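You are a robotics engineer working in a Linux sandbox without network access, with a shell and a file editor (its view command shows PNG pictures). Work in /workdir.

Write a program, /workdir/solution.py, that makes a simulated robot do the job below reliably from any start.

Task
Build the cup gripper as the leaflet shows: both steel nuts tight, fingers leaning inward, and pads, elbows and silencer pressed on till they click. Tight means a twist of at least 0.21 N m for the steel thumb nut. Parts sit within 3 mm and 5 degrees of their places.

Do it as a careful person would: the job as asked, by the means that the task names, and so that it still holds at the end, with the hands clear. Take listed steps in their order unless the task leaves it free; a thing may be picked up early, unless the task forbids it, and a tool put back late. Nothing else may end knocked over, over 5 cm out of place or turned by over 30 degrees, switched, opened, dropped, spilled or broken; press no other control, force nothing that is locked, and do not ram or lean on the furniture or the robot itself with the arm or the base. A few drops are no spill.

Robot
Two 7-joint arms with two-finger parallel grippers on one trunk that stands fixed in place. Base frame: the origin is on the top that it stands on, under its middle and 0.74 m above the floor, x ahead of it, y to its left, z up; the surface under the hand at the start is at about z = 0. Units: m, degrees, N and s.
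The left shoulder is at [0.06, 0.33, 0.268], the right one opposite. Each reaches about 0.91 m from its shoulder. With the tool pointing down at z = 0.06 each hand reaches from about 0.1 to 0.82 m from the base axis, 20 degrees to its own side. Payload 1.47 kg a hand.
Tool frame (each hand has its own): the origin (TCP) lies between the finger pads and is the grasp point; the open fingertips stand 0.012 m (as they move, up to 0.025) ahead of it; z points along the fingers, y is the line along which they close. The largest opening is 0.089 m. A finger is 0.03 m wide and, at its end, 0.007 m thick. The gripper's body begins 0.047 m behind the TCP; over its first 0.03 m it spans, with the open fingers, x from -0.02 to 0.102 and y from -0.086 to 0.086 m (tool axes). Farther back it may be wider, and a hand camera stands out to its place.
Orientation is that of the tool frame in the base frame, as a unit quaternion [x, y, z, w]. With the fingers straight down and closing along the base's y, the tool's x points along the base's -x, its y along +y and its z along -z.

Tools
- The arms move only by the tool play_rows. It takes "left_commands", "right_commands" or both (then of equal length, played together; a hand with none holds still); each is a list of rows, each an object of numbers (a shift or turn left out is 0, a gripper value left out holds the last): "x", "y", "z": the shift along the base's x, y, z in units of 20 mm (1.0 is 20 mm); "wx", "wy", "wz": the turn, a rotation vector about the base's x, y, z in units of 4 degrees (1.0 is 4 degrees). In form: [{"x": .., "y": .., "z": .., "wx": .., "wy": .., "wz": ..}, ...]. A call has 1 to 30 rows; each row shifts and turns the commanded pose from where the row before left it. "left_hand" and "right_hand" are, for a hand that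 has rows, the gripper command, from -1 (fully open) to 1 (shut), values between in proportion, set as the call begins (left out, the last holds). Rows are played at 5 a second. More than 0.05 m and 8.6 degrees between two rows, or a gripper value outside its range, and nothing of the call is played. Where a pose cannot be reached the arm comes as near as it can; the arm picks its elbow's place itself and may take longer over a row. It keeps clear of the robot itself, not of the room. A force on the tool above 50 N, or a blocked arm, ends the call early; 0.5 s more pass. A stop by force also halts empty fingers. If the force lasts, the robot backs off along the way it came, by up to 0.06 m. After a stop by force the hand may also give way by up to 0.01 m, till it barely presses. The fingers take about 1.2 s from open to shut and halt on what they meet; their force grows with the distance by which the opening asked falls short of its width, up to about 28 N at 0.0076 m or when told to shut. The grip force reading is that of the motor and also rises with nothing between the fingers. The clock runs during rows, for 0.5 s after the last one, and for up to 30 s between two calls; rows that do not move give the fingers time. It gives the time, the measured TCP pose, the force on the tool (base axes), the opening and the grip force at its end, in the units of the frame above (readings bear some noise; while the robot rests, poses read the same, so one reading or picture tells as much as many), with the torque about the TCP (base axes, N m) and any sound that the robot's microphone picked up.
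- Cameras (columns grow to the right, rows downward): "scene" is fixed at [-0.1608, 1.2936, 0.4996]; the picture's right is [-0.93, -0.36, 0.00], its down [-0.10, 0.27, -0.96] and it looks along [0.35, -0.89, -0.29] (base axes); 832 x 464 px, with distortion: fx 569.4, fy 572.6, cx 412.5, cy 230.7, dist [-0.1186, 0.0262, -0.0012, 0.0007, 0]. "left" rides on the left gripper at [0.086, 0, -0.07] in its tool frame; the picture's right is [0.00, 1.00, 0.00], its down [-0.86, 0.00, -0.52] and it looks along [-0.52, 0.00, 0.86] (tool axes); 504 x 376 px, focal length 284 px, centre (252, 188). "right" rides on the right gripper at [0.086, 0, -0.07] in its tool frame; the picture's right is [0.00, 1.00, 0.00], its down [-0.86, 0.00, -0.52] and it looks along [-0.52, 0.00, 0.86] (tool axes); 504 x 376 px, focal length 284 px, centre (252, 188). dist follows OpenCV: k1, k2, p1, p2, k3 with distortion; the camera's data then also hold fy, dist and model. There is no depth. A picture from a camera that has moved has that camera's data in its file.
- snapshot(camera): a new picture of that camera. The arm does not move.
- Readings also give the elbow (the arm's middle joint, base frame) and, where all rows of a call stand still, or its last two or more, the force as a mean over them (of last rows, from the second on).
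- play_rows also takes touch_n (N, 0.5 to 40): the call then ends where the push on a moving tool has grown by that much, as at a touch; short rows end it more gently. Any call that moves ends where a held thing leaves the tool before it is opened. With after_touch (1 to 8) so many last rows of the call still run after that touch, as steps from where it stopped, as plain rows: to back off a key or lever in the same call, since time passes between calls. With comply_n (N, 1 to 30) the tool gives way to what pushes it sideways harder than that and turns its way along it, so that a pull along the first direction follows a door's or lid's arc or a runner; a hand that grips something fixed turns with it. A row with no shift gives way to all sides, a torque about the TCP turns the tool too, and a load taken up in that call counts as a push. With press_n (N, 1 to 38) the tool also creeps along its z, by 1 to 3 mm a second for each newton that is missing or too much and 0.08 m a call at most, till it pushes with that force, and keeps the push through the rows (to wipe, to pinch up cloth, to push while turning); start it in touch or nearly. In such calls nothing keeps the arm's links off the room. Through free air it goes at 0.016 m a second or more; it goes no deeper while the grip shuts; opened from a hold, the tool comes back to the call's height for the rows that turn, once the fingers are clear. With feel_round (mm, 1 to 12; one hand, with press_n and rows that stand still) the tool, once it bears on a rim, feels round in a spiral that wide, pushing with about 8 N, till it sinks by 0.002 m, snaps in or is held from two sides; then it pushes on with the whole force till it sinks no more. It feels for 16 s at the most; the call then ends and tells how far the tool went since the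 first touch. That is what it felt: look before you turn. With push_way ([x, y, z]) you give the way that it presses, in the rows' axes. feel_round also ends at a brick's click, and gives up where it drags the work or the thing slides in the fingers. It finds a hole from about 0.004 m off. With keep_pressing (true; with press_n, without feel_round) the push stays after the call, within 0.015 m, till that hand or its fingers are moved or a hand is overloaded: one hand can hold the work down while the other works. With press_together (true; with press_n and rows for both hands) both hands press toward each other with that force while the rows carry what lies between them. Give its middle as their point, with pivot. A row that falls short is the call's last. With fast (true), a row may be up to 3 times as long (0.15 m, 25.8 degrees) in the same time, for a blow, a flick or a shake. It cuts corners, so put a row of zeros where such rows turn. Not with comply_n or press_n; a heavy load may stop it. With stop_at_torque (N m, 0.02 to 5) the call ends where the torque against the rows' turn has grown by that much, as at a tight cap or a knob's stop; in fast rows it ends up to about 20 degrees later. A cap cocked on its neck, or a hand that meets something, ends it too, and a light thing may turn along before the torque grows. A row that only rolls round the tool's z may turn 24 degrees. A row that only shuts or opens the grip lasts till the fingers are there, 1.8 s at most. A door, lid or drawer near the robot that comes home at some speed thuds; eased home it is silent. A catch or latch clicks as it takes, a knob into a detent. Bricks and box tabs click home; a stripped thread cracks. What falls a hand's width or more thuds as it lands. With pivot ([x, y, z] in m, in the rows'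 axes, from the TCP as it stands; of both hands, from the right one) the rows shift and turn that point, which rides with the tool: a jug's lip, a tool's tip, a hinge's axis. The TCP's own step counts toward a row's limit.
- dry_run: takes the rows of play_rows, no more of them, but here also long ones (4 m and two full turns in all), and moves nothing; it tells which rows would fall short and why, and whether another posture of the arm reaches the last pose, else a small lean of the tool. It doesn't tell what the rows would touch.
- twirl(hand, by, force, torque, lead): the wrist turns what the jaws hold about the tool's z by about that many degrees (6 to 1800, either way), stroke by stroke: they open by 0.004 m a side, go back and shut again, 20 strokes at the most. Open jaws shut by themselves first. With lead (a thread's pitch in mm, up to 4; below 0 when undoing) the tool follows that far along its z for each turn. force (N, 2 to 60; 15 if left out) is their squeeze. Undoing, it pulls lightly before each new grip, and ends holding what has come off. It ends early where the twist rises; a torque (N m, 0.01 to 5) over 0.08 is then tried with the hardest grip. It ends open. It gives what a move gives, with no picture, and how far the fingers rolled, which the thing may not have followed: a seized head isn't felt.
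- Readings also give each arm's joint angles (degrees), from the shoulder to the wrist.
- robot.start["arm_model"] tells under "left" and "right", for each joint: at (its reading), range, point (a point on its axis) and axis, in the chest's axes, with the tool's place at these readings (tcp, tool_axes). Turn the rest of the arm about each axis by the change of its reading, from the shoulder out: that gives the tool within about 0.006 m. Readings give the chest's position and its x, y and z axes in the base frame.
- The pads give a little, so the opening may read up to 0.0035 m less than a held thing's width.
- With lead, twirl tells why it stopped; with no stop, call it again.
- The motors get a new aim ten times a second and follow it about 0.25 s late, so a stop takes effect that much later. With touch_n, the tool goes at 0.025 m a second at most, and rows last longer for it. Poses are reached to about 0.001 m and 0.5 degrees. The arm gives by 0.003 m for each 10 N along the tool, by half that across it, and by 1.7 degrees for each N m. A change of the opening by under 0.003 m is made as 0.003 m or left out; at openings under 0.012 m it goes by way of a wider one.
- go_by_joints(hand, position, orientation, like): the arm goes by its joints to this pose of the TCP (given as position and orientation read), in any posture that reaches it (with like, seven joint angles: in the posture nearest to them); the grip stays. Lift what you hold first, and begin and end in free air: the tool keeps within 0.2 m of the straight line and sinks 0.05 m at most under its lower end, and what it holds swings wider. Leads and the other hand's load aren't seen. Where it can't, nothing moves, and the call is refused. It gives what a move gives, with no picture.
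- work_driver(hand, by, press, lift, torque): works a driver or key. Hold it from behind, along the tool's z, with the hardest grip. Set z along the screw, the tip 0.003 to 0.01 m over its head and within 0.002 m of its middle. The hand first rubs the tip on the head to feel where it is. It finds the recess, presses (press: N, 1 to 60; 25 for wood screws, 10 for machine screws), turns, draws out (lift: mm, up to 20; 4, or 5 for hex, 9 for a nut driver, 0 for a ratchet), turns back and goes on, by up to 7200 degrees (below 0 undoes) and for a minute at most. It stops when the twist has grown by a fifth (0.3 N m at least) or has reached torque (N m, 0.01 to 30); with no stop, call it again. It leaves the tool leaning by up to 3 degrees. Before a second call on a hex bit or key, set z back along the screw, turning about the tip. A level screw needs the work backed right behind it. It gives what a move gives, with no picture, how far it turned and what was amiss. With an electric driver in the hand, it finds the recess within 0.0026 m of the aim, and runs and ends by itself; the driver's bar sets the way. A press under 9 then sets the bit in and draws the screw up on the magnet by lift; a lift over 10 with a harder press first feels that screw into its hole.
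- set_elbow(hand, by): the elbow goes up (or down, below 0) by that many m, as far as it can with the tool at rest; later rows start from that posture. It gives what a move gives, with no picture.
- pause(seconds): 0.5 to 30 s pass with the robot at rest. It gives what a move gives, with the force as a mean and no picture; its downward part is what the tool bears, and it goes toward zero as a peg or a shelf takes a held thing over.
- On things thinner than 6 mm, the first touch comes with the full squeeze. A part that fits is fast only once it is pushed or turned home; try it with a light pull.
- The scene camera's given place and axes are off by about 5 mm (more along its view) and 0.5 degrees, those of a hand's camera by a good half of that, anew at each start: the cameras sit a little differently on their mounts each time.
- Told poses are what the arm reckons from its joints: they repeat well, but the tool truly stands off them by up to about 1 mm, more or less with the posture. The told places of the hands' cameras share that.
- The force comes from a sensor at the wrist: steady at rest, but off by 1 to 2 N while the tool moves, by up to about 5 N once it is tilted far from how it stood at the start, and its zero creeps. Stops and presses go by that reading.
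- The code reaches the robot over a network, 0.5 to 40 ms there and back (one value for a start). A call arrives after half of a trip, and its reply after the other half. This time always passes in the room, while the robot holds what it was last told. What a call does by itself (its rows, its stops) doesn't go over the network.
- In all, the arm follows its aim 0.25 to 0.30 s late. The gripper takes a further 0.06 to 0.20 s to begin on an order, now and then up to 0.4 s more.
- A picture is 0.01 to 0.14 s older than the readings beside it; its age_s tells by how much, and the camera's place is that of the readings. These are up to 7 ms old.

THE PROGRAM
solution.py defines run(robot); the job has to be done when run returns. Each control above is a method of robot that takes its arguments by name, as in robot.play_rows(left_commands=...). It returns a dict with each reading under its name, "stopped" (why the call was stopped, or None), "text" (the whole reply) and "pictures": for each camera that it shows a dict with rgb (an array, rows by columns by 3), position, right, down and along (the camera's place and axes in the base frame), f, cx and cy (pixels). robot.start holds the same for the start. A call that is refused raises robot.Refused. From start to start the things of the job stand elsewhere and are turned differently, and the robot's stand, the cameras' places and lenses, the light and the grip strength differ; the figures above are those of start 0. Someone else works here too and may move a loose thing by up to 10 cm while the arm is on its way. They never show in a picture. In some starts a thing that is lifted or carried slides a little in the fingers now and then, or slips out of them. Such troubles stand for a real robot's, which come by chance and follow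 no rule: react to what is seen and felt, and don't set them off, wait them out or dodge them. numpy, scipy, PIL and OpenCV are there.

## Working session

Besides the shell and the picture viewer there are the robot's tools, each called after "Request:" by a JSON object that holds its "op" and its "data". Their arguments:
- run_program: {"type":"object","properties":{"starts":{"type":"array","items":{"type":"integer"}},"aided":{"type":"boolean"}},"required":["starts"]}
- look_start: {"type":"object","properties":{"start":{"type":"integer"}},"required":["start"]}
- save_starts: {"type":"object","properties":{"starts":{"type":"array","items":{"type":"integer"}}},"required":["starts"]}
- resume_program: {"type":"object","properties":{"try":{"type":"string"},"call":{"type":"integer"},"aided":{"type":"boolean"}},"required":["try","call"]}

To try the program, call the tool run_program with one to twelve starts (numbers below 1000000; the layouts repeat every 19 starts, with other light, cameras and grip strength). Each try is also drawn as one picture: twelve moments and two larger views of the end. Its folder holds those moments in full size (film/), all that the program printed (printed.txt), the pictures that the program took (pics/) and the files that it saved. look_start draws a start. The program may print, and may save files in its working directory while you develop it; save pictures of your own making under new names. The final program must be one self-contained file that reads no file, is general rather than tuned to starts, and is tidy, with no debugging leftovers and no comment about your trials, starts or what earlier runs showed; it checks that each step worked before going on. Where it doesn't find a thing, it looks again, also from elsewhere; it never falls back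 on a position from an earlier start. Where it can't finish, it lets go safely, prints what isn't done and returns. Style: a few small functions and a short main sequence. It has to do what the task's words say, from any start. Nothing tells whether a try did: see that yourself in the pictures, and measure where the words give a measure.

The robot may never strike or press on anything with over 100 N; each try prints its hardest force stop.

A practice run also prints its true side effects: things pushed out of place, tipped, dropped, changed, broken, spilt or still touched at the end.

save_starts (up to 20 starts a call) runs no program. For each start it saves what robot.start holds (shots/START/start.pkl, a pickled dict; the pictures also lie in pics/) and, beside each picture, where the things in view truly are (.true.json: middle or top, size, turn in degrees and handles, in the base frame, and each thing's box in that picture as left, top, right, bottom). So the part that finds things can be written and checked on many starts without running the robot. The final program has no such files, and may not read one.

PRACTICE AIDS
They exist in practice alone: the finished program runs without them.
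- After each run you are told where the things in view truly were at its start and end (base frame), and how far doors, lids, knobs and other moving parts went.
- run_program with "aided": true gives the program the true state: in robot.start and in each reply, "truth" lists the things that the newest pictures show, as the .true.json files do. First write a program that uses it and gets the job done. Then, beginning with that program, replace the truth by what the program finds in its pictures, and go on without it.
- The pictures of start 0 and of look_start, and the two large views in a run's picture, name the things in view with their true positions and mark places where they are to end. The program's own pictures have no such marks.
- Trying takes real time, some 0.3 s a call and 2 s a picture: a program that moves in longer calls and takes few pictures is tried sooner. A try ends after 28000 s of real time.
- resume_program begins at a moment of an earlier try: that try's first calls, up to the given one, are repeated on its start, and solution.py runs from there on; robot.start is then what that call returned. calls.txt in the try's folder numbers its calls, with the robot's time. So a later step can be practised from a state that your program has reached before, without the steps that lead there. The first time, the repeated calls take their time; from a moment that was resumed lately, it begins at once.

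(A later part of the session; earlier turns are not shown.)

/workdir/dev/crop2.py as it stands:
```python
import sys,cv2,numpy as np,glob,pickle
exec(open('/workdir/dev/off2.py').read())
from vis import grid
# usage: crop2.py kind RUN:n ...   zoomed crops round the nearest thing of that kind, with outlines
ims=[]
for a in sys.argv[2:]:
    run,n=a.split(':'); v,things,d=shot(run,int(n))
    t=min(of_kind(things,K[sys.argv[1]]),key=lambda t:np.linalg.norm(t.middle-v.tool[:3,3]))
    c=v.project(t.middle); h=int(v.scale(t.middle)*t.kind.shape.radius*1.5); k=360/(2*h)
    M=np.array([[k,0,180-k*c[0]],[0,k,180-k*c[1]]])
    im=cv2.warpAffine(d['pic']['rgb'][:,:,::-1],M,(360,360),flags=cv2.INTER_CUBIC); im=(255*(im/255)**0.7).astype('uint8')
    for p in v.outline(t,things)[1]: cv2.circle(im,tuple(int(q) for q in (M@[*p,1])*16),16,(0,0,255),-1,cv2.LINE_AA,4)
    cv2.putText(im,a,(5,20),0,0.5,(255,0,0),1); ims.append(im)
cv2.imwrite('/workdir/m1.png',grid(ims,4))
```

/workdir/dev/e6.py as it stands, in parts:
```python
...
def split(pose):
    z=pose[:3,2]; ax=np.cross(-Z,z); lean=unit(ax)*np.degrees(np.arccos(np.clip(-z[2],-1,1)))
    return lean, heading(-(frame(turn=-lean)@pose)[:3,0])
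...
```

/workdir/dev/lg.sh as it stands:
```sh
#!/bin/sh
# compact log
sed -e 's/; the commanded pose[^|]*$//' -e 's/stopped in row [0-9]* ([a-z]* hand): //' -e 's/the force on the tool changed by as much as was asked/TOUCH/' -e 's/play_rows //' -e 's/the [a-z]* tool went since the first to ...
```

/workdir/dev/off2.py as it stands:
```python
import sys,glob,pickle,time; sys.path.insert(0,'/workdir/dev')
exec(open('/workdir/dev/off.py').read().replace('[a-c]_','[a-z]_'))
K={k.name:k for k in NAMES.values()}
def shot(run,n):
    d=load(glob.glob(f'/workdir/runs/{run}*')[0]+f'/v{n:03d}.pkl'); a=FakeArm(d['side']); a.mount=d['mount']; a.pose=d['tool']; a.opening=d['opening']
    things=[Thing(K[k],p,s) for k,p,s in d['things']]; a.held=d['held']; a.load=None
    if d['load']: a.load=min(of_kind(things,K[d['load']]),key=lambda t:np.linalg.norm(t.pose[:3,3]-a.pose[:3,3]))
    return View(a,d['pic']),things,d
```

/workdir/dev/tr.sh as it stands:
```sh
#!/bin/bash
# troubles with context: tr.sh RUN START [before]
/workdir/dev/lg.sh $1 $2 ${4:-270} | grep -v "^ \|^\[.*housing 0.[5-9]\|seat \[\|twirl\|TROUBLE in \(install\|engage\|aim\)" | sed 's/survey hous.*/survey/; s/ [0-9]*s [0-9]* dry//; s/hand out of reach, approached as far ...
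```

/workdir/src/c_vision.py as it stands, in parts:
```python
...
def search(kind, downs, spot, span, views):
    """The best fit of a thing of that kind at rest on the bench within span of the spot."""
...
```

```bash
cd /workdir; dev/lg.sh 021 2 260 | tail -32; dev/tr.sh 021 0 2 330 | head -40; grep -c ELBOW runs/021*/log.txt; grep -h ELBOW runs/021*/log.txt | head -30
```

```text
 raise Trouble(stopped)
<run_path>.Trouble: the held thing left the tool

During handling of the above exception, another exception occurred:

Traceback (most recent call last):
 File "solution.py", line 1528, in run
 try: _run(_Spy(robot))
 ~~~~^^^^^^^^^^^^^
 File "solution.py", line 1450, in run
 while todo and install(bench, todo[0]):
 ~~~~~~~^^^^^^^^^^^^^^^^
 File "solution.py", line 1507, in g
 try: out = f(*a, **k)
 ~^^^^^^^^^
 File "solution.py", line 1443, in install
 recover(bench)
 ~~~~~~~^^^^^^^
 File "solution.py", line 1507, in g
 try: out = f(*a, **k)
 ~^^^^^^^^^
 File "solution.py", line 1407, in recover
 let_go(arm)
 ~~~~~~^^^^^
 File "solution.py", line 1506, in g
 memo = before(*a, **k) if before else None
 ~~~~~~^^^^^^^^^
 File "solution.py", line 1518, in <lambda>
 _wrap(G, 'let_go', lambda a: _log(' release', (a.pose @ a.held - a.load.pose)[:3, 3] * 1000, np.array(a.reply[a.side + '_joint angles']).round().astype(int), f'drift {a.drift:.0f}'))
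 ^^^^^^^^^^^
AttributeError: 'NoneType' object has no attribute 'pose'

[1254.2 c574] ELBOW left [0.349, 0.3011, 0.3321] [175.3, -77.0, -92.0, 102.2, -58.7, 81.7, 96.4]
[1254.2 c574] {} pos [ 297.7 -130.6 91.8] F [0.7, 0.5, 0.5] open 0.0374 | left : row 12 (row 12: joint 1 at its end (1 is at the shoulder); short by 0.019 m and 1.0 degrees)
[1254.2 c574] TROUBLE in pick_up the left arm fell short of its aim
--
[1412.3 c677] ELBOW left [0.3441, 0.301, 0.3531] [175.2, -73.2, -89.9, 110.1, -74.4, 84.4, 37.0]
[1412.3 c677] {} pos [ 311.2 -123.8 93.9] F [0.2, 0.4, 0.3] open 0.0355 | left : row 10 (row 10: joint 1 at its end (1 is at the shoulder); short by 0.009 m and 1.0 degrees)
[1412.3 c677] TROUBLE in pick_up the left arm fell short of its aim
--
[1520.1 c732] ELBOW left [0.345, 0.3009, 0.351] [175.2, -73.7, -89.6, 110.1, -74.6, 84.6, 64.9]
[1520.1 c732] {} pos [ 310.6 -124. 93.6] F [0.6, 0.5, 0.0] open 0.0359 | left : row 10 (row 10: joint 1 at its end (1 is at the shoulder); short by 0.008 m and 1.0 degrees)
[1520.1 c732] TROUBLE in pick_up the left arm fell short of its aim
--
[1626.2 c786] ELBOW left [0.3439, 0.3009, 0.351] [175.3, -73.7, -89.8, 110.2, -74.5, 84.2, 8.2]
[1626.2 c786] {} pos [ 309.1 -125.4 93.2] F [0.6, 0.4, 0.1] open 0.0355 | left : row 11 (row 11: joint 1 at its end (1 is at the shoulder); short by 0.006 m and 1.0 degrees)
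[1626.2 c786] TROUBLE in pick_up the left arm fell short of its aim
--
[1734.3 c841] ELBOW left [0.343, 0.3, 0.3551] [175.4, -72.6, -90.2, 109.8, -73.7, 84.2, 93.2]
[1734.3 c841] {} pos [ 312.2 -123.6 94.1] F [0.6, 0.5, -0.2] open 0.0355 | left : row 10 (row 10: joint 1 at its end (1 is at the shoulder); short by 0.01 m and 1.0 degrees)
[1734.3 c841] TROUBLE in pick_up the left arm fell short of its aim
--
[1840.2 c895] ELBOW left [0.3419, 0.3001, 0.3599] [175.5, -71.6, -90.7, 109.9, -72.9, 83.4, -20.1]
[1840.2 c895] {} pos [ 310.7 -124. 94.5] F [0.3, 0.3, 0.0] open 0.0355 | left : row 10 (row 10: joint 1 at its end (1 is at the shoulder); short by 0.008 m and 1.0 degrees)
[1840.2 c895] TROUBLE in pick_up the left arm fell short of its aim
--
[1947.1 c950] ELBOW left [0.341, 0.2998, 0.3632] [175.3, -71.0, -91.2, 110.2, -72.6, 82.4, 121.1]
[1947.1 c950] {} pos [ 310.1 -123.9 94.2] F [-0.3, 0.4, -0.1] open 0.0363 | left : row 10 (row 10: joint 1 at its end (1 is at the shoulder); short by 0.007 m and 0.0 degrees)
[1947.1 c950] TROUBLE in pick_up the left arm fell short of its aim
--
[2054.3 c1004] ELBOW left [0.3431, 0.3001, 0.354] [175.5, -72.9, -90.1, 109.4, -73.5, 84.4, -48.0]
[2054.3 c1004] {} pos [ 312.5 -124.1 94.2] F [0.1, 0.1, -0.1] open 0.0363 | left : row 10 (row 10: joint 1 at its end (1 is at the shoulder); short by 0.01 m and 2.0 degrees)
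[2054.3 c1004] TROUBLE in pick_up the left arm fell short of its aim
runs/021_start0/log.txt:174
runs/021_start2/log.txt:3
runs/021_start29/log.txt:14
runs/021_start35/log.txt:12
[   7.0 c2]     ELBOW go_by_joints left [-0.048, 0.3498, 0.545] [-4.9, -29.4, -34.3, 120.5, -16.0, 84.5, 16.1]
[  16.4 c5]     ELBOW go_by_joints right [-0.0481, -0.351, 0.545] [-4.8, -29.4, -34.3, 120.6, -16.2, 84.6, 16.3]
[ 163.5 c76]     ELBOW go_by_joints left [-0.048, 0.35, 0.545] [-4.9, -29.4, -34.2, 120.6, -16.3, 84.6, 15.9]
[ 496.3 c191]     ELBOW go_by_joints right [-0.0479, -0.35, 0.5449] [-5.0, -29.4, -34.2, 120.6, -16.2, 84.5, 15.9]
[ 697.4 c222]     ELBOW go_by_joints left [-0.0489, 0.3502, 0.5439] [-5.0, -29.5, -34.2, 120.6, -16.1, 84.5, 16.0]
[ 751.2 c249]     ELBOW go_by_joints right [-0.048, -0.351, 0.545] [-4.9, -29.3, -34.3, 120.5, -16.1, 84.6, 15.9]
[ 853.0 c309]     ELBOW play_rows left [-0.0098, 0.5841, 0.4061] [63.8, -58.5, -110.0, 158.7, -19.6, -4.6, -73.1]
[ 854.2 c311]     ELBOW play_rows left [-0.0048, 0.5889, 0.4] [65.4, -59.3, -112.3, 158.2, -19.9, -5.7, -74.2]
[ 855.7 c312]     ELBOW play_rows left [0.004, 0.5949, 0.392] [68.0, -60.6, -115.5, 157.3, -20.3, -7.4, -75.7]
[ 857.3 c313]     ELBOW play_rows left [0.0089, 0.5998, 0.383] [69.6, -62.1, -118.3, 156.4, -20.8, -8.5, -77.3]
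[ 858.4 c314]     ELBOW play_rows left [0.0129, 0.6019, 0.3779] [70.6, -62.9, -119.8, 156.0, -21.1, -9.2, -78.1]
[ 860.0 c315]     ELBOW play_rows left [0.0129, 0.6019, 0.3779] [70.6, -62.9, -119.8, 156.0, -21.1, -9.2, -78.1]
[ 860.8 c316]     ELBOW play_rows left [0.0129, 0.6019, 0.3779] [70.6, -62.9, -119.8, 156.0, -21.1, -9.3, -78.1]
[ 861.9 c317]     ELBOW play_rows left [-0.0098, 0.5838, 0.406] [63.7, -58.5, -110.0, 158.7, -19.8, -4.6, -72.8]
[1003.7 c397]     ELBOW go_by_joints right [-0.0481, -0.3499, 0.545] [-5.1, -29.3, -34.1, 120.5, -15.9, 84.6, 15.9]
[1016.4 c403]     ELBOW play_rows left [0.306, 0.4021, 0.4189] [152.0, -57.1, -100.3, 157.2, 24.2, -4.1, -106.4]
[1017.6 c405]     ELBOW play_rows left [0.3119, 0.3999, 0.4091] [153.2, -59.0, -102.8, 156.9, 23.0, -5.0, -108.2]
[1019.1 c406]     ELBOW play_rows left [0.321, 0.3958, 0.3961] [155.0, -61.3, -106.0, 156.3, 21.8, -6.7, -109.9]
[1020.5 c407]     ELBOW play_rows left [0.3261, 0.3929, 0.386] [156.2, -63.1, -108.4, 155.6, 20.9, -7.8, -111.2]
[1021.8 c408]     ELBOW play_rows left [0.3298, 0.39, 0.378] [157.1, -64.4, -110.0, 155.1, 20.2, -8.6, -112.1]
[1023.2 c409]     ELBOW play_rows left [0.3298, 0.39, 0.378] [157.1, -64.4, -110.0, 155.1, 20.2, -8.6, -112.1]
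[1023.9 c410]     ELBOW play_rows left [0.3298, 0.39, 0.378] [157.1, -64.4, -110.0, 155.1, 20.2, -8.6, -112.1]
[1025.1 c411]     ELBOW play_rows left [0.3061, 0.4059, 0.4171] [151.4, -57.6, -100.7, 157.7, 22.4, -4.0, -105.9]
[1031.7 c412]     ELBOW play_rows left [0.3341, 0.301, 0.38] [175.4, -65.1, -104.0, 103.2, -37.6, 90.3, 56.9]
[1033.8 c413]     ELBOW play_rows left [0.3441, 0.3018, 0.354] [175.2, -70.6, -103.5, 103.2, -42.6, 90.2, 59.1]
[1035.2 c414]     ELBOW play_rows left [0.3468, 0.3018, 0.3429] [175.3, -72.8, -103.7, 102.8, -44.7, 90.3, 59.6]
[1036.1 c415]     ELBOW play_rows left [0.347, 0.3029, 0.3429] [175.2, -72.8, -103.7, 103.1, -44.7, 90.1, 59.6]
[1037.1 c416]     ELBOW play_rows left [0.347, 0.3018, 0.342] [175.5, -73.0, -104.0, 102.9, -44.9, 89.9, 59.6]
[1038.0 c417]     ELBOW play_rows left [0.3471, 0.3029, 0.3412] [175.3, -73.1, -104.2, 103.0, -45.1, 89.8, 59.5]
[1039.0 c418]     ELBOW play_rows left [0.349, 0.3031, 0.3357] [175.2, -74.2, -103.7, 102.9, -46.0, 90.2, 60.1]
```

```bash
cd /workdir && for s in 35 29 0; do echo "## $s"; dev/lg.sh 021 $s 250 | grep "elbow" | grep "confirm\|done\|move" | sed 's/ [0-9]*s [0-9]* dry//' | cut -c1-170; done
```

```text
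## 35
[1013.3 c409] move elbow [153.2 158.6 7.1] right stage [366. 208. 8.] up=False w25 pitch 0 skew 0 cost 11.7 pick [500.5 78.7 26.4 124. 0. 0. ] place [604.1 59.1 26.6 30.9
[1026.2 c414] v67 confirm elbow True 0.51 [ 1.2 0.4 -0.2] [0. 0. 1.8]
[1070.2 c437] move elbow [370. 194. 8.] left stage [374. 194. 0.] up=True w25 pitch 55 skew 0 cost 5.6 pick [345.7 -26.3 28.1 116.3 49.3 24.3] place [347.1 -26.7 31. -63.
[1079.7 c442] v68 confirm elbow True 0.68 [ 0.5 0.4 -0. ] [-0. 0. -0.]
[1104.5 c461] move elbow [370. 194. 14.] left FINAL w16 pitch 0 skew 0 cost 3.0 pick [342.2 -23.4 33. 23.4 0. 0. ] place [374.2 -67. 48.8 67.7 0.1 -0.1]
[1118.9 c468] v70 confirm elbow True 0.38 [0.5 0.1 0.5] [ 0. 0. -4.1]
[1142.9 c488] done True right elbow 0.40 [-0.5 0.2 -0.9] yaw -1.7
[1154.5 c493] move elbow [300.8 286.8 7. ] left stage [370. 184. 8.] up=False w25 pitch 0 skew 0 cost 11.9 pick [244.8 -8.9 26.4 -92.7 0. -0. ] place [354.9 -27.8 26.7 11
[1166.4 c497] v74 confirm elbow True 0.55 [ 0.5 0.9 -0.2] [-0. 0. 1.]
[1193.6 c518] move elbow [374. 170. 8.] left stage [374. 198. 0.] up=True w25 pitch 55 skew 0 cost 5.7 pick [360.5 -29.4 28.1 119.4 47.9 27. ] place [345.3 -26.1 31. -63.
[1202.8 c522] v75 confirm elbow True 0.64 [ 0.2 -0.2 0.1] [-0. 0. -0.7]
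[1236.5 c544] move elbow [370. 198. 14.] left FINAL w16 pitch 0 skew 0 cost 3.1 pick [340.6 -22.8 33. 22.8 0. 0. ] place [287.9 -59.4 49.5 59.8 0.2 -0.2]
[1256.8 c552] v77 confirm elbow True 0.46 [0.7 0.2 0.5] [ 0. 0. -8.2]
[1283.2 c573] done True left elbow 0.42 [-0.5 -0. -0.8] yaw -1.3
## 29
[ 820.2 c299] move elbow [251.9 145.9 7.1] left stage [370. 156. 0.] up=True w25 pitch 55 skew -12 cost 10.7 pick [ 270.6 -40.3 28.1 -112. -51. 20.6] place [362.4 -32.4 3
[ 835.7 c303] v43 confirm elbow True 0.52 [ 0.2 0.5 -0.2] [ 0. 0. -1.2]
[ 859.5 c321] move elbow [366. 156. 14.] left FINAL w16 pitch 0 skew 0 cost 3.0 pick [355.5 -29.3 33. 29.3 0. 0. ] place [419.4 -69.7 49.1 69.7 0.4 -0.1]
[ 874.0 c328] v45 confirm elbow True 0.59 [2.7 0.1 0.6] [ 0. 0. -8.5]
[ 901.0 c349] done True right elbow 0.67 [-0.5 0.3 -1.1] yaw -0.8
[ 915.2 c353] move elbow [183.6 190.2 7.2] right stage [ 382. -288. 8.] up=False w25 pitch 35 skew 0 cost 12.4 pick [535.9 76.7 30.5 31.6 18.3 -29.8] place [323.2 10.2 30
[ 927.6 c358] v48 confirm elbow True 0.47 [ 0.2 0.7 -0.1] [0. 0. 1.9]
[ 953.5 c378] move elbow [ 378. -274. 8.] right stage [ 380. -270.5 0. ] up=True w25 pitch 55 skew 0 cost 5.5 pick [ 326.3 12.9 28.1 -102.9 -53.6 12.3] place [338.5 7.8 3
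[ 969.3 c383] v49 confirm elbow True 0.54 [ 0.5 -0.3 0. ] [ 0. -0. -0.4]
[1000.8 c404] move elbow [ 378. -274. 14.] right FINAL w16 pitch 0 skew 0 cost 3.0 pick [325.5 10.5 33. 49.5 -0. 0. ] place [391.4 68.1 49.2 -68.2 -0.3 -0.1]
[1014.7 c411] v51 confirm elbow True 0.36 [0. 0.6 0.2] [-0. 0. -8.9]
[1044.1 c433] done True left elbow 0.35 [-0.2 0.3 -0.5] yaw -1.8
## 0
[ 846.1 c306] move elbow [482.6 407.6 7. ] left stage [438. 404. 0.] up=True w25 pitch 55 skew 12 cost 10.7 pick [418.4 12.1 28.1 -45.2 -39. -38.7] place [377.9 8.2 31. -
[ 853.0 c310] v42 confirm elbow True 0.59 [ 0.1 0.1 -0.2] [-0. 0. -0.1]
[ 877.2 c328] move elbow [434. 404. 14.] left FINAL w16 pitch 0 skew 0 cost 3.1 pick [385.2 11.1 33. -11.1 0. 0. ] place [275.6 -44.5 49.3 44.4 0.3 -0.3]
[ 895.8 c336] v44 confirm elbow True 0.44 [-4. 0.2 0.3] [ 0. 0. -9.2]
[ 895.8 c338] move elbow [430.1 404.8 14.3] left FINAL w16 pitch 0 skew 0 cost 3.1 pick [381.3 11.2 33.3 -20.4 0. 0. ] place [275.6 -44.5 49.3 44.4 0.3 -0.3]
[ 910.1 c345] v46 confirm elbow True 0.50 [-0. 0.1 0.1] [-0. 0. -1.]
[ 939.4 c367] done True right elbow 0.47 [-0.5 0.1 -0.7] yaw -1.0
[ 949.9 c371] move elbow [193.7 233.8 7.1] right stage [ 162.5 -108.1 8. ] up=False w28 pitch 20 skew 0 cost 15.6 pick [580.2 76.3 29.9 102.3 19.5 4.3] place [258. 64. 29
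[ 962.8 c376] v49 confirm elbow True 0.49 [ 0.4 -0.9 -0.1] [ 0. 0. -0.9]
[1003.7 c399] move elbow [166. -94. 8.] left stage [256. -24.5 0. ] up=True w25 pitch 55 skew 0 cost 5.7 pick [425. -74.4 28.1 -45.6 -39.3 -38.5] place [424.4 -60.1 31. 3
[1016.4 c404] v50 confirm elbow True 0.54 [-1.1 2.1 -0.1] [-0. -0. -0.1]
[1052.6 c426] move elbow [254. -28. 14.] right FINAL w16 pitch 0 skew 0 cost 3.1 pick [362.9 57.3 33. 2.7 -0. 0. ] place [597. 70.7 49.3 -71. -0.1 -0.1]
[1070.3 c434] v52 confirm elbow True 0.51 [-1.1 -0.5 0.2] [-0. 0. -8.4]
[1098.5 c456] done True left elbow 0.55 [-0.5 0. -0.8] yaw -1.8
```

```bash
cd /workdir && dev/lg.sh 021 0 250 | awk '/===== left pad/{p=1} p' | head -40; dev/lg.sh 021 0 250 | grep "picked\|release\|go_by" | cut -c1-120 | tail -32
```

```text
[1228.9 c546] ===== left pad
[1239.9 c549] ELBOW go_by_joints right [-0.0468, -0.3502, 0.545] [-5.0, -29.2, -34.1, 120.5, -16.2, 84.6, 15.9]
[1239.9 c549] go_by_joints {'hand': 'right', 'position': [0.29140353948715414, -0.605775999522832, 0.34], 'orientation': [0.9063077870366499, -0.42261826174069933, -5.549534652183772e-17, -2.5877905075098288e-17], 'like': [-8, -31, -40, 121, -19, 85,
[1239.9 c570] move pad [ 70.5 -155.4 12.1] left stage [ 234. -160. 0.] up=True w22 pitch -20 skew 0 cost 1.2 pick [485.5 -88.6 36.5 88.1 -20. 0.7] place [520.5 -70.3 36.6 70.3 -18.8 6.7] 2s 21 dry
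[1243.9 c571] ELBOW left [-0.077, 0.5588, 0.4001] [50.7, -70.1, -48.9, 115.1, -51.1, 114.7, 52.1]
[1244.6 c572] ELBOW left [-0.077, 0.5588, 0.4001] [50.7, -70.1, -48.9, 115.1, -51.1, 114.7, 52.1]
[1254.2 c574] ELBOW left [0.349, 0.3011, 0.3321] [175.3, -77.0, -92.0, 102.2, -58.7, 81.7, 96.4]
[1254.2 c574] {} pos [ 297.7 -130.6 91.8] F [0.7, 0.5, 0.5] open 0.0374 | left hand out of reach, approached as far as the arm can: row 12 (row 12: joint 1 at its end (1 is at the shoulder); short by 0.019 m and 1.0 degrees)
[1254.2 c574] TROUBLE in pick_up the left arm fell short of its aim
[1255.8 c575] ELBOW left [0.349, 0.3011, 0.3321] [175.3, -76.9, -92.1, 102.2, -58.6, 81.7, 96.4]
[1262.4 c576] ELBOW left [0.069, 0.6131, 0.3591] [82.7, -77.5, -57.9, 116.7, -58.1, 109.1, 67.2]
[1265.7 c577] ELBOW left [-0.0481, 0.593, 0.3569] [60.2, -79.8, -44.6, 114.0, -57.3, 124.8, 59.1]
[1269.0 c579] ELBOW left [-0.0481, 0.593, 0.3569] [60.2, -79.8, -44.6, 114.0, -57.3, 124.8, 59.1]
[1269.8 c580] ELBOW left [-0.0481, 0.593, 0.3569] [60.2, -79.8, -44.6, 114.0, -57.3, 124.8, 59.1]
[1271.8 c581] ELBOW left [-0.131, 0.5569, 0.292] [43.4, -93.1, -39.9, 130.9, -70.9, 121.4, 59.8]
[1274.9 c583] ELBOW left [-0.0188, 0.6101, 0.329] [67.0, -85.4, -43.5, 131.6, -66.3, 111.8, 56.6]
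[1278.1 c585] ELBOW left [0.101, 0.609, 0.365] [90.7, -78.0, -45.8, 132.5, -61.4, 102.3, 52.5]
[1281.1 c587] ELBOW left [0.208, 0.5481, 0.4072] [115.5, -68.6, -49.3, 130.6, -57.7, 93.1, 47.7]
[1288.6 c591] ELBOW left [0.3439, 0.39, 0.334] [160.1, -83.6, -49.5, 115.9, -45.9, 121.3, -80.8]
[1291.8 c593] ELBOW left [0.2871, 0.5212, 0.2931] [133.0, -92.5, -43.6, 118.3, -46.9, 127.8, -72.4]
[1295.2 c595] ELBOW left [0.1869, 0.5989, 0.2611] [109.0, -99.3, -37.9, 116.5, -49.8, 136.1, -64.9]
[1298.5 c597] ELBOW left [0.055, 0.6259, 0.233] [83.8, -105.6, -30.5, 115.2, -51.8, 144.1, -57.2]
[1305.1 c599] ELBOW left [-0.046, 0.597, 0.347] [60.9, -81.8, -44.5, 114.6, -54.9, 125.4, 33.0]
[1307.3 c600] ELBOW left [-0.0609, 0.5799, 0.3751] [56.3, -75.9, -46.7, 114.1, -54.6, 120.8, 56.1]
[1347.1 c622] v83 housing 0.54 [ 0.8 0.7 -0.1] [-0.1 0. 0.2] z -0.3
[1347.1 c622] survey hous(288,186 0.54) leaf(592,116 0.83) pad(70,-155 0.34)
[1347.1 c646] move pad [ 70.2 -154.8 12. ] right stage [ 234. -160. 0.] up=True w22 pitch -35 skew 0 cost 2.4 pick [177.5 84.8 36.8 -70.3 32.9 11.8] place [249.2 44. 37.1 -14. 8.5 34. ] 2s 24 dry
[1366.1 c651] v84 confirm pad True 0.76 [-1.9 -1. -0.5] [-0. 0. -0.]
[1375.0 c658] picked True opening 20.0 [ 41 -24 18 167 32 68 20] drift 1
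[1388.6 c666] {'touch_n': 2} pos [ 239.4 -157.2 36.7] F [1.6, 2.0, 1.0] open 0.02 | TOUCH
[1388.6 c666] release [ 0.5 -0.1 -0.4] [ 28 9 11 143 4 62 7] drift 10
[1400.6 c673] move pad [ 234. -160. 12.2] left FINAL w22 pitch 0 skew 0 cost 1.1 pick [520. -70.4 33. -4.6 0. 0. ] place [270.9 -24.3 144.1 -6.5 -0.1 -0.1] 0s 2 dry
[1402.4 c674] ELBOW left [-0.0599, 0.581, 0.3728] [56.6, -76.2, -46.6, 114.1, -54.8, 121.2, 56.3]
[1403.2 c675] ELBOW left [-0.0599, 0.581, 0.3728] [56.6, -76.2, -46.6, 114.1, -54.8, 121.2, 56.3]
[1409.8 c676] ELBOW left [0.304, 0.465, 0.3711] [140.4, -71.2, -79.9, 115.3, -68.4, 91.1, 40.2]
[1412.3 c677] ELBOW left [0.3441, 0.301, 0.3531] [175.2, -73.2, -89.9, 110.1, -74.4, 84.4, 37.0]
[1412.3 c677] {} pos [ 311.2 -123.8 93.9] F [0.2, 0.4, 0.3] open 0.0355 | left hand out of reach, approached as far as the arm can: row 10 (row 10: joint 1 at its end (1 is at the shoulder); short by 0.009 m and 1.0 degrees)
[1412.3 c677] TROUBLE in pick_up the left arm fell short of its aim
[1413.9 c678] ELBOW left [0.344, 0.301, 0.352] [175.2, -73.3, -89.8, 110.1, -74.4, 84.4, 37.0]
[1420.4 c679] ELBOW left [0.0629, 0.6059, 0.38] [81.3, -72.9, -58.4, 117.9, -58.4, 107.7, 47.8]
[ 792.3 c272] release [-0.6 0.3 0.3] [ 19 23 20 137 51 59 -154] drift 9
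[ 812.4 c288] picked True opening 20.0 [ 38 -6 31 150 6 36 -11] drift 19
[ 827.2 c298] release [0.2 0.4 0.2] [ 51 30 19 108 -14 44 79] drift 7
[ 861.9 c317] picked True opening 25.2 [ 64 -58 -110 159 -20 -5 -73] drift 87
[ 874.2 c323] release [0.4 0.6 2.8] [ 44 14 -37 144 -45 39 -44] drift 15
[ 895.8 c336] picked False opening 30.0 [ 24 -1 -35 146 0 35 -11] drift 12
[ 919.0 c352] picked True opening 15.9 [ 17 -1 -29 146 -1 35 -21] drift 6
[ 935.7 c363] release [ 1.1 -0. -4.1] [ 41 -14 4 168 2 26 44] drift 3
[ 971.5 c383] picked True opening 27.8 [ 51 38 23 94 6 57 -110] drift 8
[ 985.6 c391] release [-0. -0.2 -0.2] [ 26 -6 20 164 52 42 -149] drift 10
[1003.7 c397] ELBOW go_by_joints right [-0.0481, -0.3499, 0.545] [-5.1, -29.3, -34.1, 120.5, -15.9, 84.6, 15.9]
[1003.7 c397] go_by_joints {'hand': 'right', 'position': [0.29140353948715414, -0.605775999522832, 0.34], 'orientation':
[1025.1 c411] picked True opening 24.4 [ 151 -58 -101 158 22 -4 -106] drift 115
[1040.0 c419] release [-0.4 -0.1 0.1] [ 175 -74 -104 103 -46 90 60] drift 112
[1079.3 c441] picked True opening 15.9 [ 30 -5 28 150 5 34 2] drift 21
[1094.8 c452] release [ 1.1 -0.3 -6.2] [ 54 39 19 96 -16 48 81] drift 6
[1128.7 c472] picked True opening 21.8 [ 160 -45 -102 117 -51 63 130] drift 105
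[1142.1 c481] release [-0.2 -0.1 0.4] [115 -77 -71 152 -67 87 -2] drift 69
[1175.3 c501] picked True opening 18.1 [ 58 28 26 101 -14 55 61] drift 8
[1190.8 c514] release [-0.2 0.2 1.3] [ 52 31 17 93 -10 57 72] drift 6
[1209.8 c531] picked True opening 19.6 [ 19 6 5 137 -1 36 25] drift 13
[1225.2 c542] release [ 0.5 -0.7 -0.2] [ 40 19 25 108 -10 54 10] drift 15
[1239.9 c549] ELBOW go_by_joints right [-0.0468, -0.3502, 0.545] [-5.0, -29.2, -34.1, 120.5, -16.2, 84.6, 15.9]
[1239.9 c549] go_by_joints {'hand': 'right', 'position': [0.29140353948715414, -0.605775999522832, 0.34], 'orientation':
[1375.0 c658] picked True opening 20.0 [ 41 -24 18 167 32 68 20] drift 1
[1388.6 c666] release [ 0.5 -0.1 -0.4] [ 28 9 11 143 4 62 7] drift 10
[1508.3 c726] ELBOW go_by_joints right [-0.047, -0.3481, 0.5449] [-5.9, -29.1, -33.6, 120.6, -15.5, 84.4, 15.2]
[1508.3 c726] go_by_joints {'hand': 'right', 'position': [0.29140353948715414, -0.605775999522832, 0.34], 'orientation':
[1722.6 c835] ELBOW go_by_joints right [-0.0469, -0.3512, 0.545] [-4.7, -29.2, -34.4, 120.3, -16.0, 84.8, 15.7]
[1722.6 c835] go_by_joints {'hand': 'right', 'position': [0.29140353948715414, -0.605775999522832, 0.34], 'orientation':
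[1935.4 c944] ELBOW go_by_joints right [-0.0479, -0.3509, 0.544] [-4.7, -29.5, -34.3, 120.5, -16.3, 84.5, 16.2]
[1935.4 c944] go_by_joints {'hand': 'right', 'position': [0.29140353948715414, -0.605775999522832, 0.34], 'orientation':
```

```bash
cd /workdir && cat > dev/post.py <<'E'
import re,sys,glob,numpy as np
rows=[]
for f in sorted(sum((glob.glob(f'/workdir/runs/{r}*/log.txt') for r in sys.argv[1:]),[])):
    cur=None
    for l in open(f):
        m=re.search(r'move (\w+) .*(left|right) .*pick \[([^]]*)\] place \[([^]]*)\]',l)
        if m: cur=(m[1],m[2],np.array(m[3].split(),float),np.array(m[4].split(),float))
        m=re.search(r'(picked True|release).*\[([^]]*)\] (drift|elbow)',l)
        if m and cur:
            p=cur[2 if m[1][0]=='p' else 3]
            if np.hypot(*p[4:])>10: rows.append((p[5],f[14:25],cur[0][:4],cur[1][0],m[1][:4],p.round().astype(int),m[2]))
for r in sorted(rows,key=lambda r:r[0]): print(*r[1:])
E
python dev/post.py 021
```

```text
021_start29 fing l rele [714 -62  77 -28 -26 -48]   64   42   -7   94  106   29 -123
021_start29 sile r rele [453  46  28  44  38 -39]  -46   66   70  150   23  -10 -111
021_start0/ elbo l pick [418  12  28 -45 -39 -39]   64  -58 -110  159  -20   -5  -73
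021_start0/ elbo l pick [425 -74  28 -46 -39 -38]  151  -58 -101  158   22   -4 -106
021_start0/ sile r pick [793  72  31  -6  -4 -35]  70  56   2  72 -16  18  18
021_start29 elbo r pick [536  77  30  32  18 -30]   65   18   11  129   76   16 -107
021_start35 jaw l rele [594 -57  42 -63 -49 -25]   38   39    4  106   74   54 -136
021_start29 fing l pick [559 -83  77 -74 -53 -15]   68   29   -4  108   64   68 -132
021_start35 sile l rele [338 -23  31 113 -32 -14]  31   3 -22 155  70  38  36
021_start0/ sile r rele [439  78  31  72  33 -11]  -1  39  63 140   1  22 -94
021_start0/ sile r pick [ 439   78   31 -108   33  -11]  51  11  14 136  52  43  54
021_start29 elbo r rele [323  10  31  80  34  -6]   17    5  -23  153   58   44 -147
021_start29 sile r rele [ 469   48   31 -108   19   -6]  23  20  20 132  28  28  76
021_start0/ elbo l rele [378   8  31 -98  35  -5]  44  14 -37 144 -45  39 -44
021_start0/ sile r rele [359  65  28  85  55  -5]   19   23   20  137   51   59 -154
021_start0/ elbo r rele [258  64  30  86  31  -2]   26   -6   20  164   52   42 -149
021_start0/ elbo r pick [580  76  30 102  20   4]   51   38   23   94    6   57 -110
021_start29 fing r pick [174 -23  67  79 -34   7]  19 -34 -10 168 -30  74 -29
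021_start29 sile r pick [346  82  31 -60  17  10]  36   2  38 143  19  50  38
021_start29 sile r pick [472  49  31  71 -33  11]  38  28  27 110 -43  73 -32
021_start0/ pad r pick [178  85  37 -70  33  12]  41 -24  18 167  32  68  20
021_start35 jaw l pick [ 382  -81   42 -103  -54   12]   48   22   10  123   39   77 -150
021_start29 elbo r pick [ 326   13   28 -103  -54   12]  17  19  22 133 -46  80 161
021_start35 sile l pick [339 -24  31 -64  32  15]  39   8   1 136 -29  63 -29
021_start35 elbo l rele [345 -26  31 -64  31  15]  17  18  24 134 -38  61 -21
021_start35 elbo l rele [347 -27  31 -63  31  16]  24  17  17 134 -36  60 -22
021_start2/ nut r rele [405 -63  38  33 -11  17] -23  23 -36 126   5  53 -33
021_start29 elbo l rele [362 -32  31 -58  30  19]  54  19  -9 130 -24  60 -27
021_start2/ nut r pick [164 -65  38   5  -2  20] -34 -37 -35 169 -21  65  15
021_start29 elbo l pick [ 271  -40   28 -112  -51   21]   29   14  -16  138   35   80 -165
021_start35 elbo l pick [346 -26  28 116  49  24]  47  24   1 122 -34  82 158
021_start35 sile l rele [348 -27  28 117  49  25]  61  32 -13 121 -29  74 156
021_start35 elbo l pick [360 -29  28 119  48  27]  43  27   8 117 -35  86 160
021_start29 elbo r rele [338   8  31 -38  22  28] -20  21  18 128  11  63  21
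021_start29 fing r rele [359  -6  67  36 -20  28]  16  19 -13 123 -12  71 -20
021_start0/ elbo l rele [424 -60  31  30 -18  30]  175  -74 -104  103  -46   90   60
021_start0/ pad r rele [249  44  37 -14   8  34]  28   9  11 143   4  62   7
021_start35 sile l pick [119 -77  31   0   0  35]  64 -22  14 167   5  70  -4
```

```bash
cd /workdir && dev/lg.sh 021 0 230 | awk '/1079.3/{p=1} /1098.5/{p=0} p' | grep -v ELBOW; dev/lg.sh 021 35 230 | awk '/1118.9/{p=1} /1154.5/{p=0} p'; python dev/crop2.py elbow 021_start35:69 021_start35:70 021_start35:71 021_start35:72 021_start29:50 021_start29:51 021_start29:52 021_start29:53 021_start0:51 021_start0:52 021_start0:53 021_start0:54
```

```text
[1079.3 c441] picked True opening 15.9 [ 30 -5 28 150 5 34 2] drift 21
[1083.3 c443] v53 load 0.51 [-0. -0. -0.5] [ 0. -0. -0.]
[1083.3 c443] v53 housing 0.60 [-0.1 -0.3 -0. ] [-0. 0.3 -0. ] z 0.4
[1083.3 c443] seat [257.1 233.3 16.5] parent 0.60
[1089.4 c448] {'touch_n': 4} pos [257.1 233.5 50.3] F [0.0, -0.3, 0.8] open 0.0159 | TOUCH
[1089.4 c448] is_on True [-0.3 0. 1.7]
[1090.8 c449] {'press_n': 10} pos [257.2 233.6 50.1] F [-1.6, -6.2, 11.2] open 0.0159 | 
[1092.1 c450] {'press_n': 15} pos [257.2 233.7 50. ] F [-2.3, -8.5, 14.9] open 0.0159 | 
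[1093.5 c451] {'press_n': 19} pos [257.7 233.7 48.1] F [-2.8, -10.2, 17.7] open 0.0159 | 
[1094.8 c452] {'press_n': 23} pos [258.4 233.2 42.4] F [-1.9, -9.9, 17.6] open 0.0159 | heard: snap
[1094.8 c452] release [ 1.1 -0.3 -6.2] [ 54 39 19 96 -16 48 81] drift 6
[1118.9 c468] v70 confirm elbow True 0.38 [0.5 0.1 0.5] [ 0. 0. -4.1]
[1127.2 c475] picked True opening 16.1 [ 3 -9 22 154 5 34 16] drift 29
[1131.8 c477] v71 load 0.35 [-0. 0. -0.8] [-0. -0. 0.]
[1131.8 c477] SEEK housing
[1131.8 c477] v71 housing 0.65 [ 1.1 -0.3 0.7] [ 0.1 -0.2 -0.5] z 0.5
[1131.8 c477] seat [207.1 -14.3 16.3] parent 0.65
[1137.7 c482] {'touch_n': 4} pos [207.5 -14.7 58.5] F [0.4, 0.7, -0.1] open 0.0161 | TOUCH
[1137.7 c483] v72 load 0.37 [-0. 0. 6.2] [-0. 0. 0.]
[1137.7 c483] is_on True [ 0.3 -0.3 3.4]
[1139.1 c484] {'press_n': 10} pos [207.5 -14.2 49.7] F [-1.8, 7.8, 14.9] open 0.0161 | heard: snap
[1139.1 c484] release [ 0.2 0.4 -5.4] [ 16 4 50 148 -7 30 73] drift 39
[1142.9 c488] v73 housing 0.67 [-0.1 0.1 0.2] [-0.1 0. 0.1] z 0.8
[1142.9 c488] done True right elbow 0.40 [-0.5 0.2 -0.9] yaw -1.7
[1142.9 c488] ===== left elbow
```

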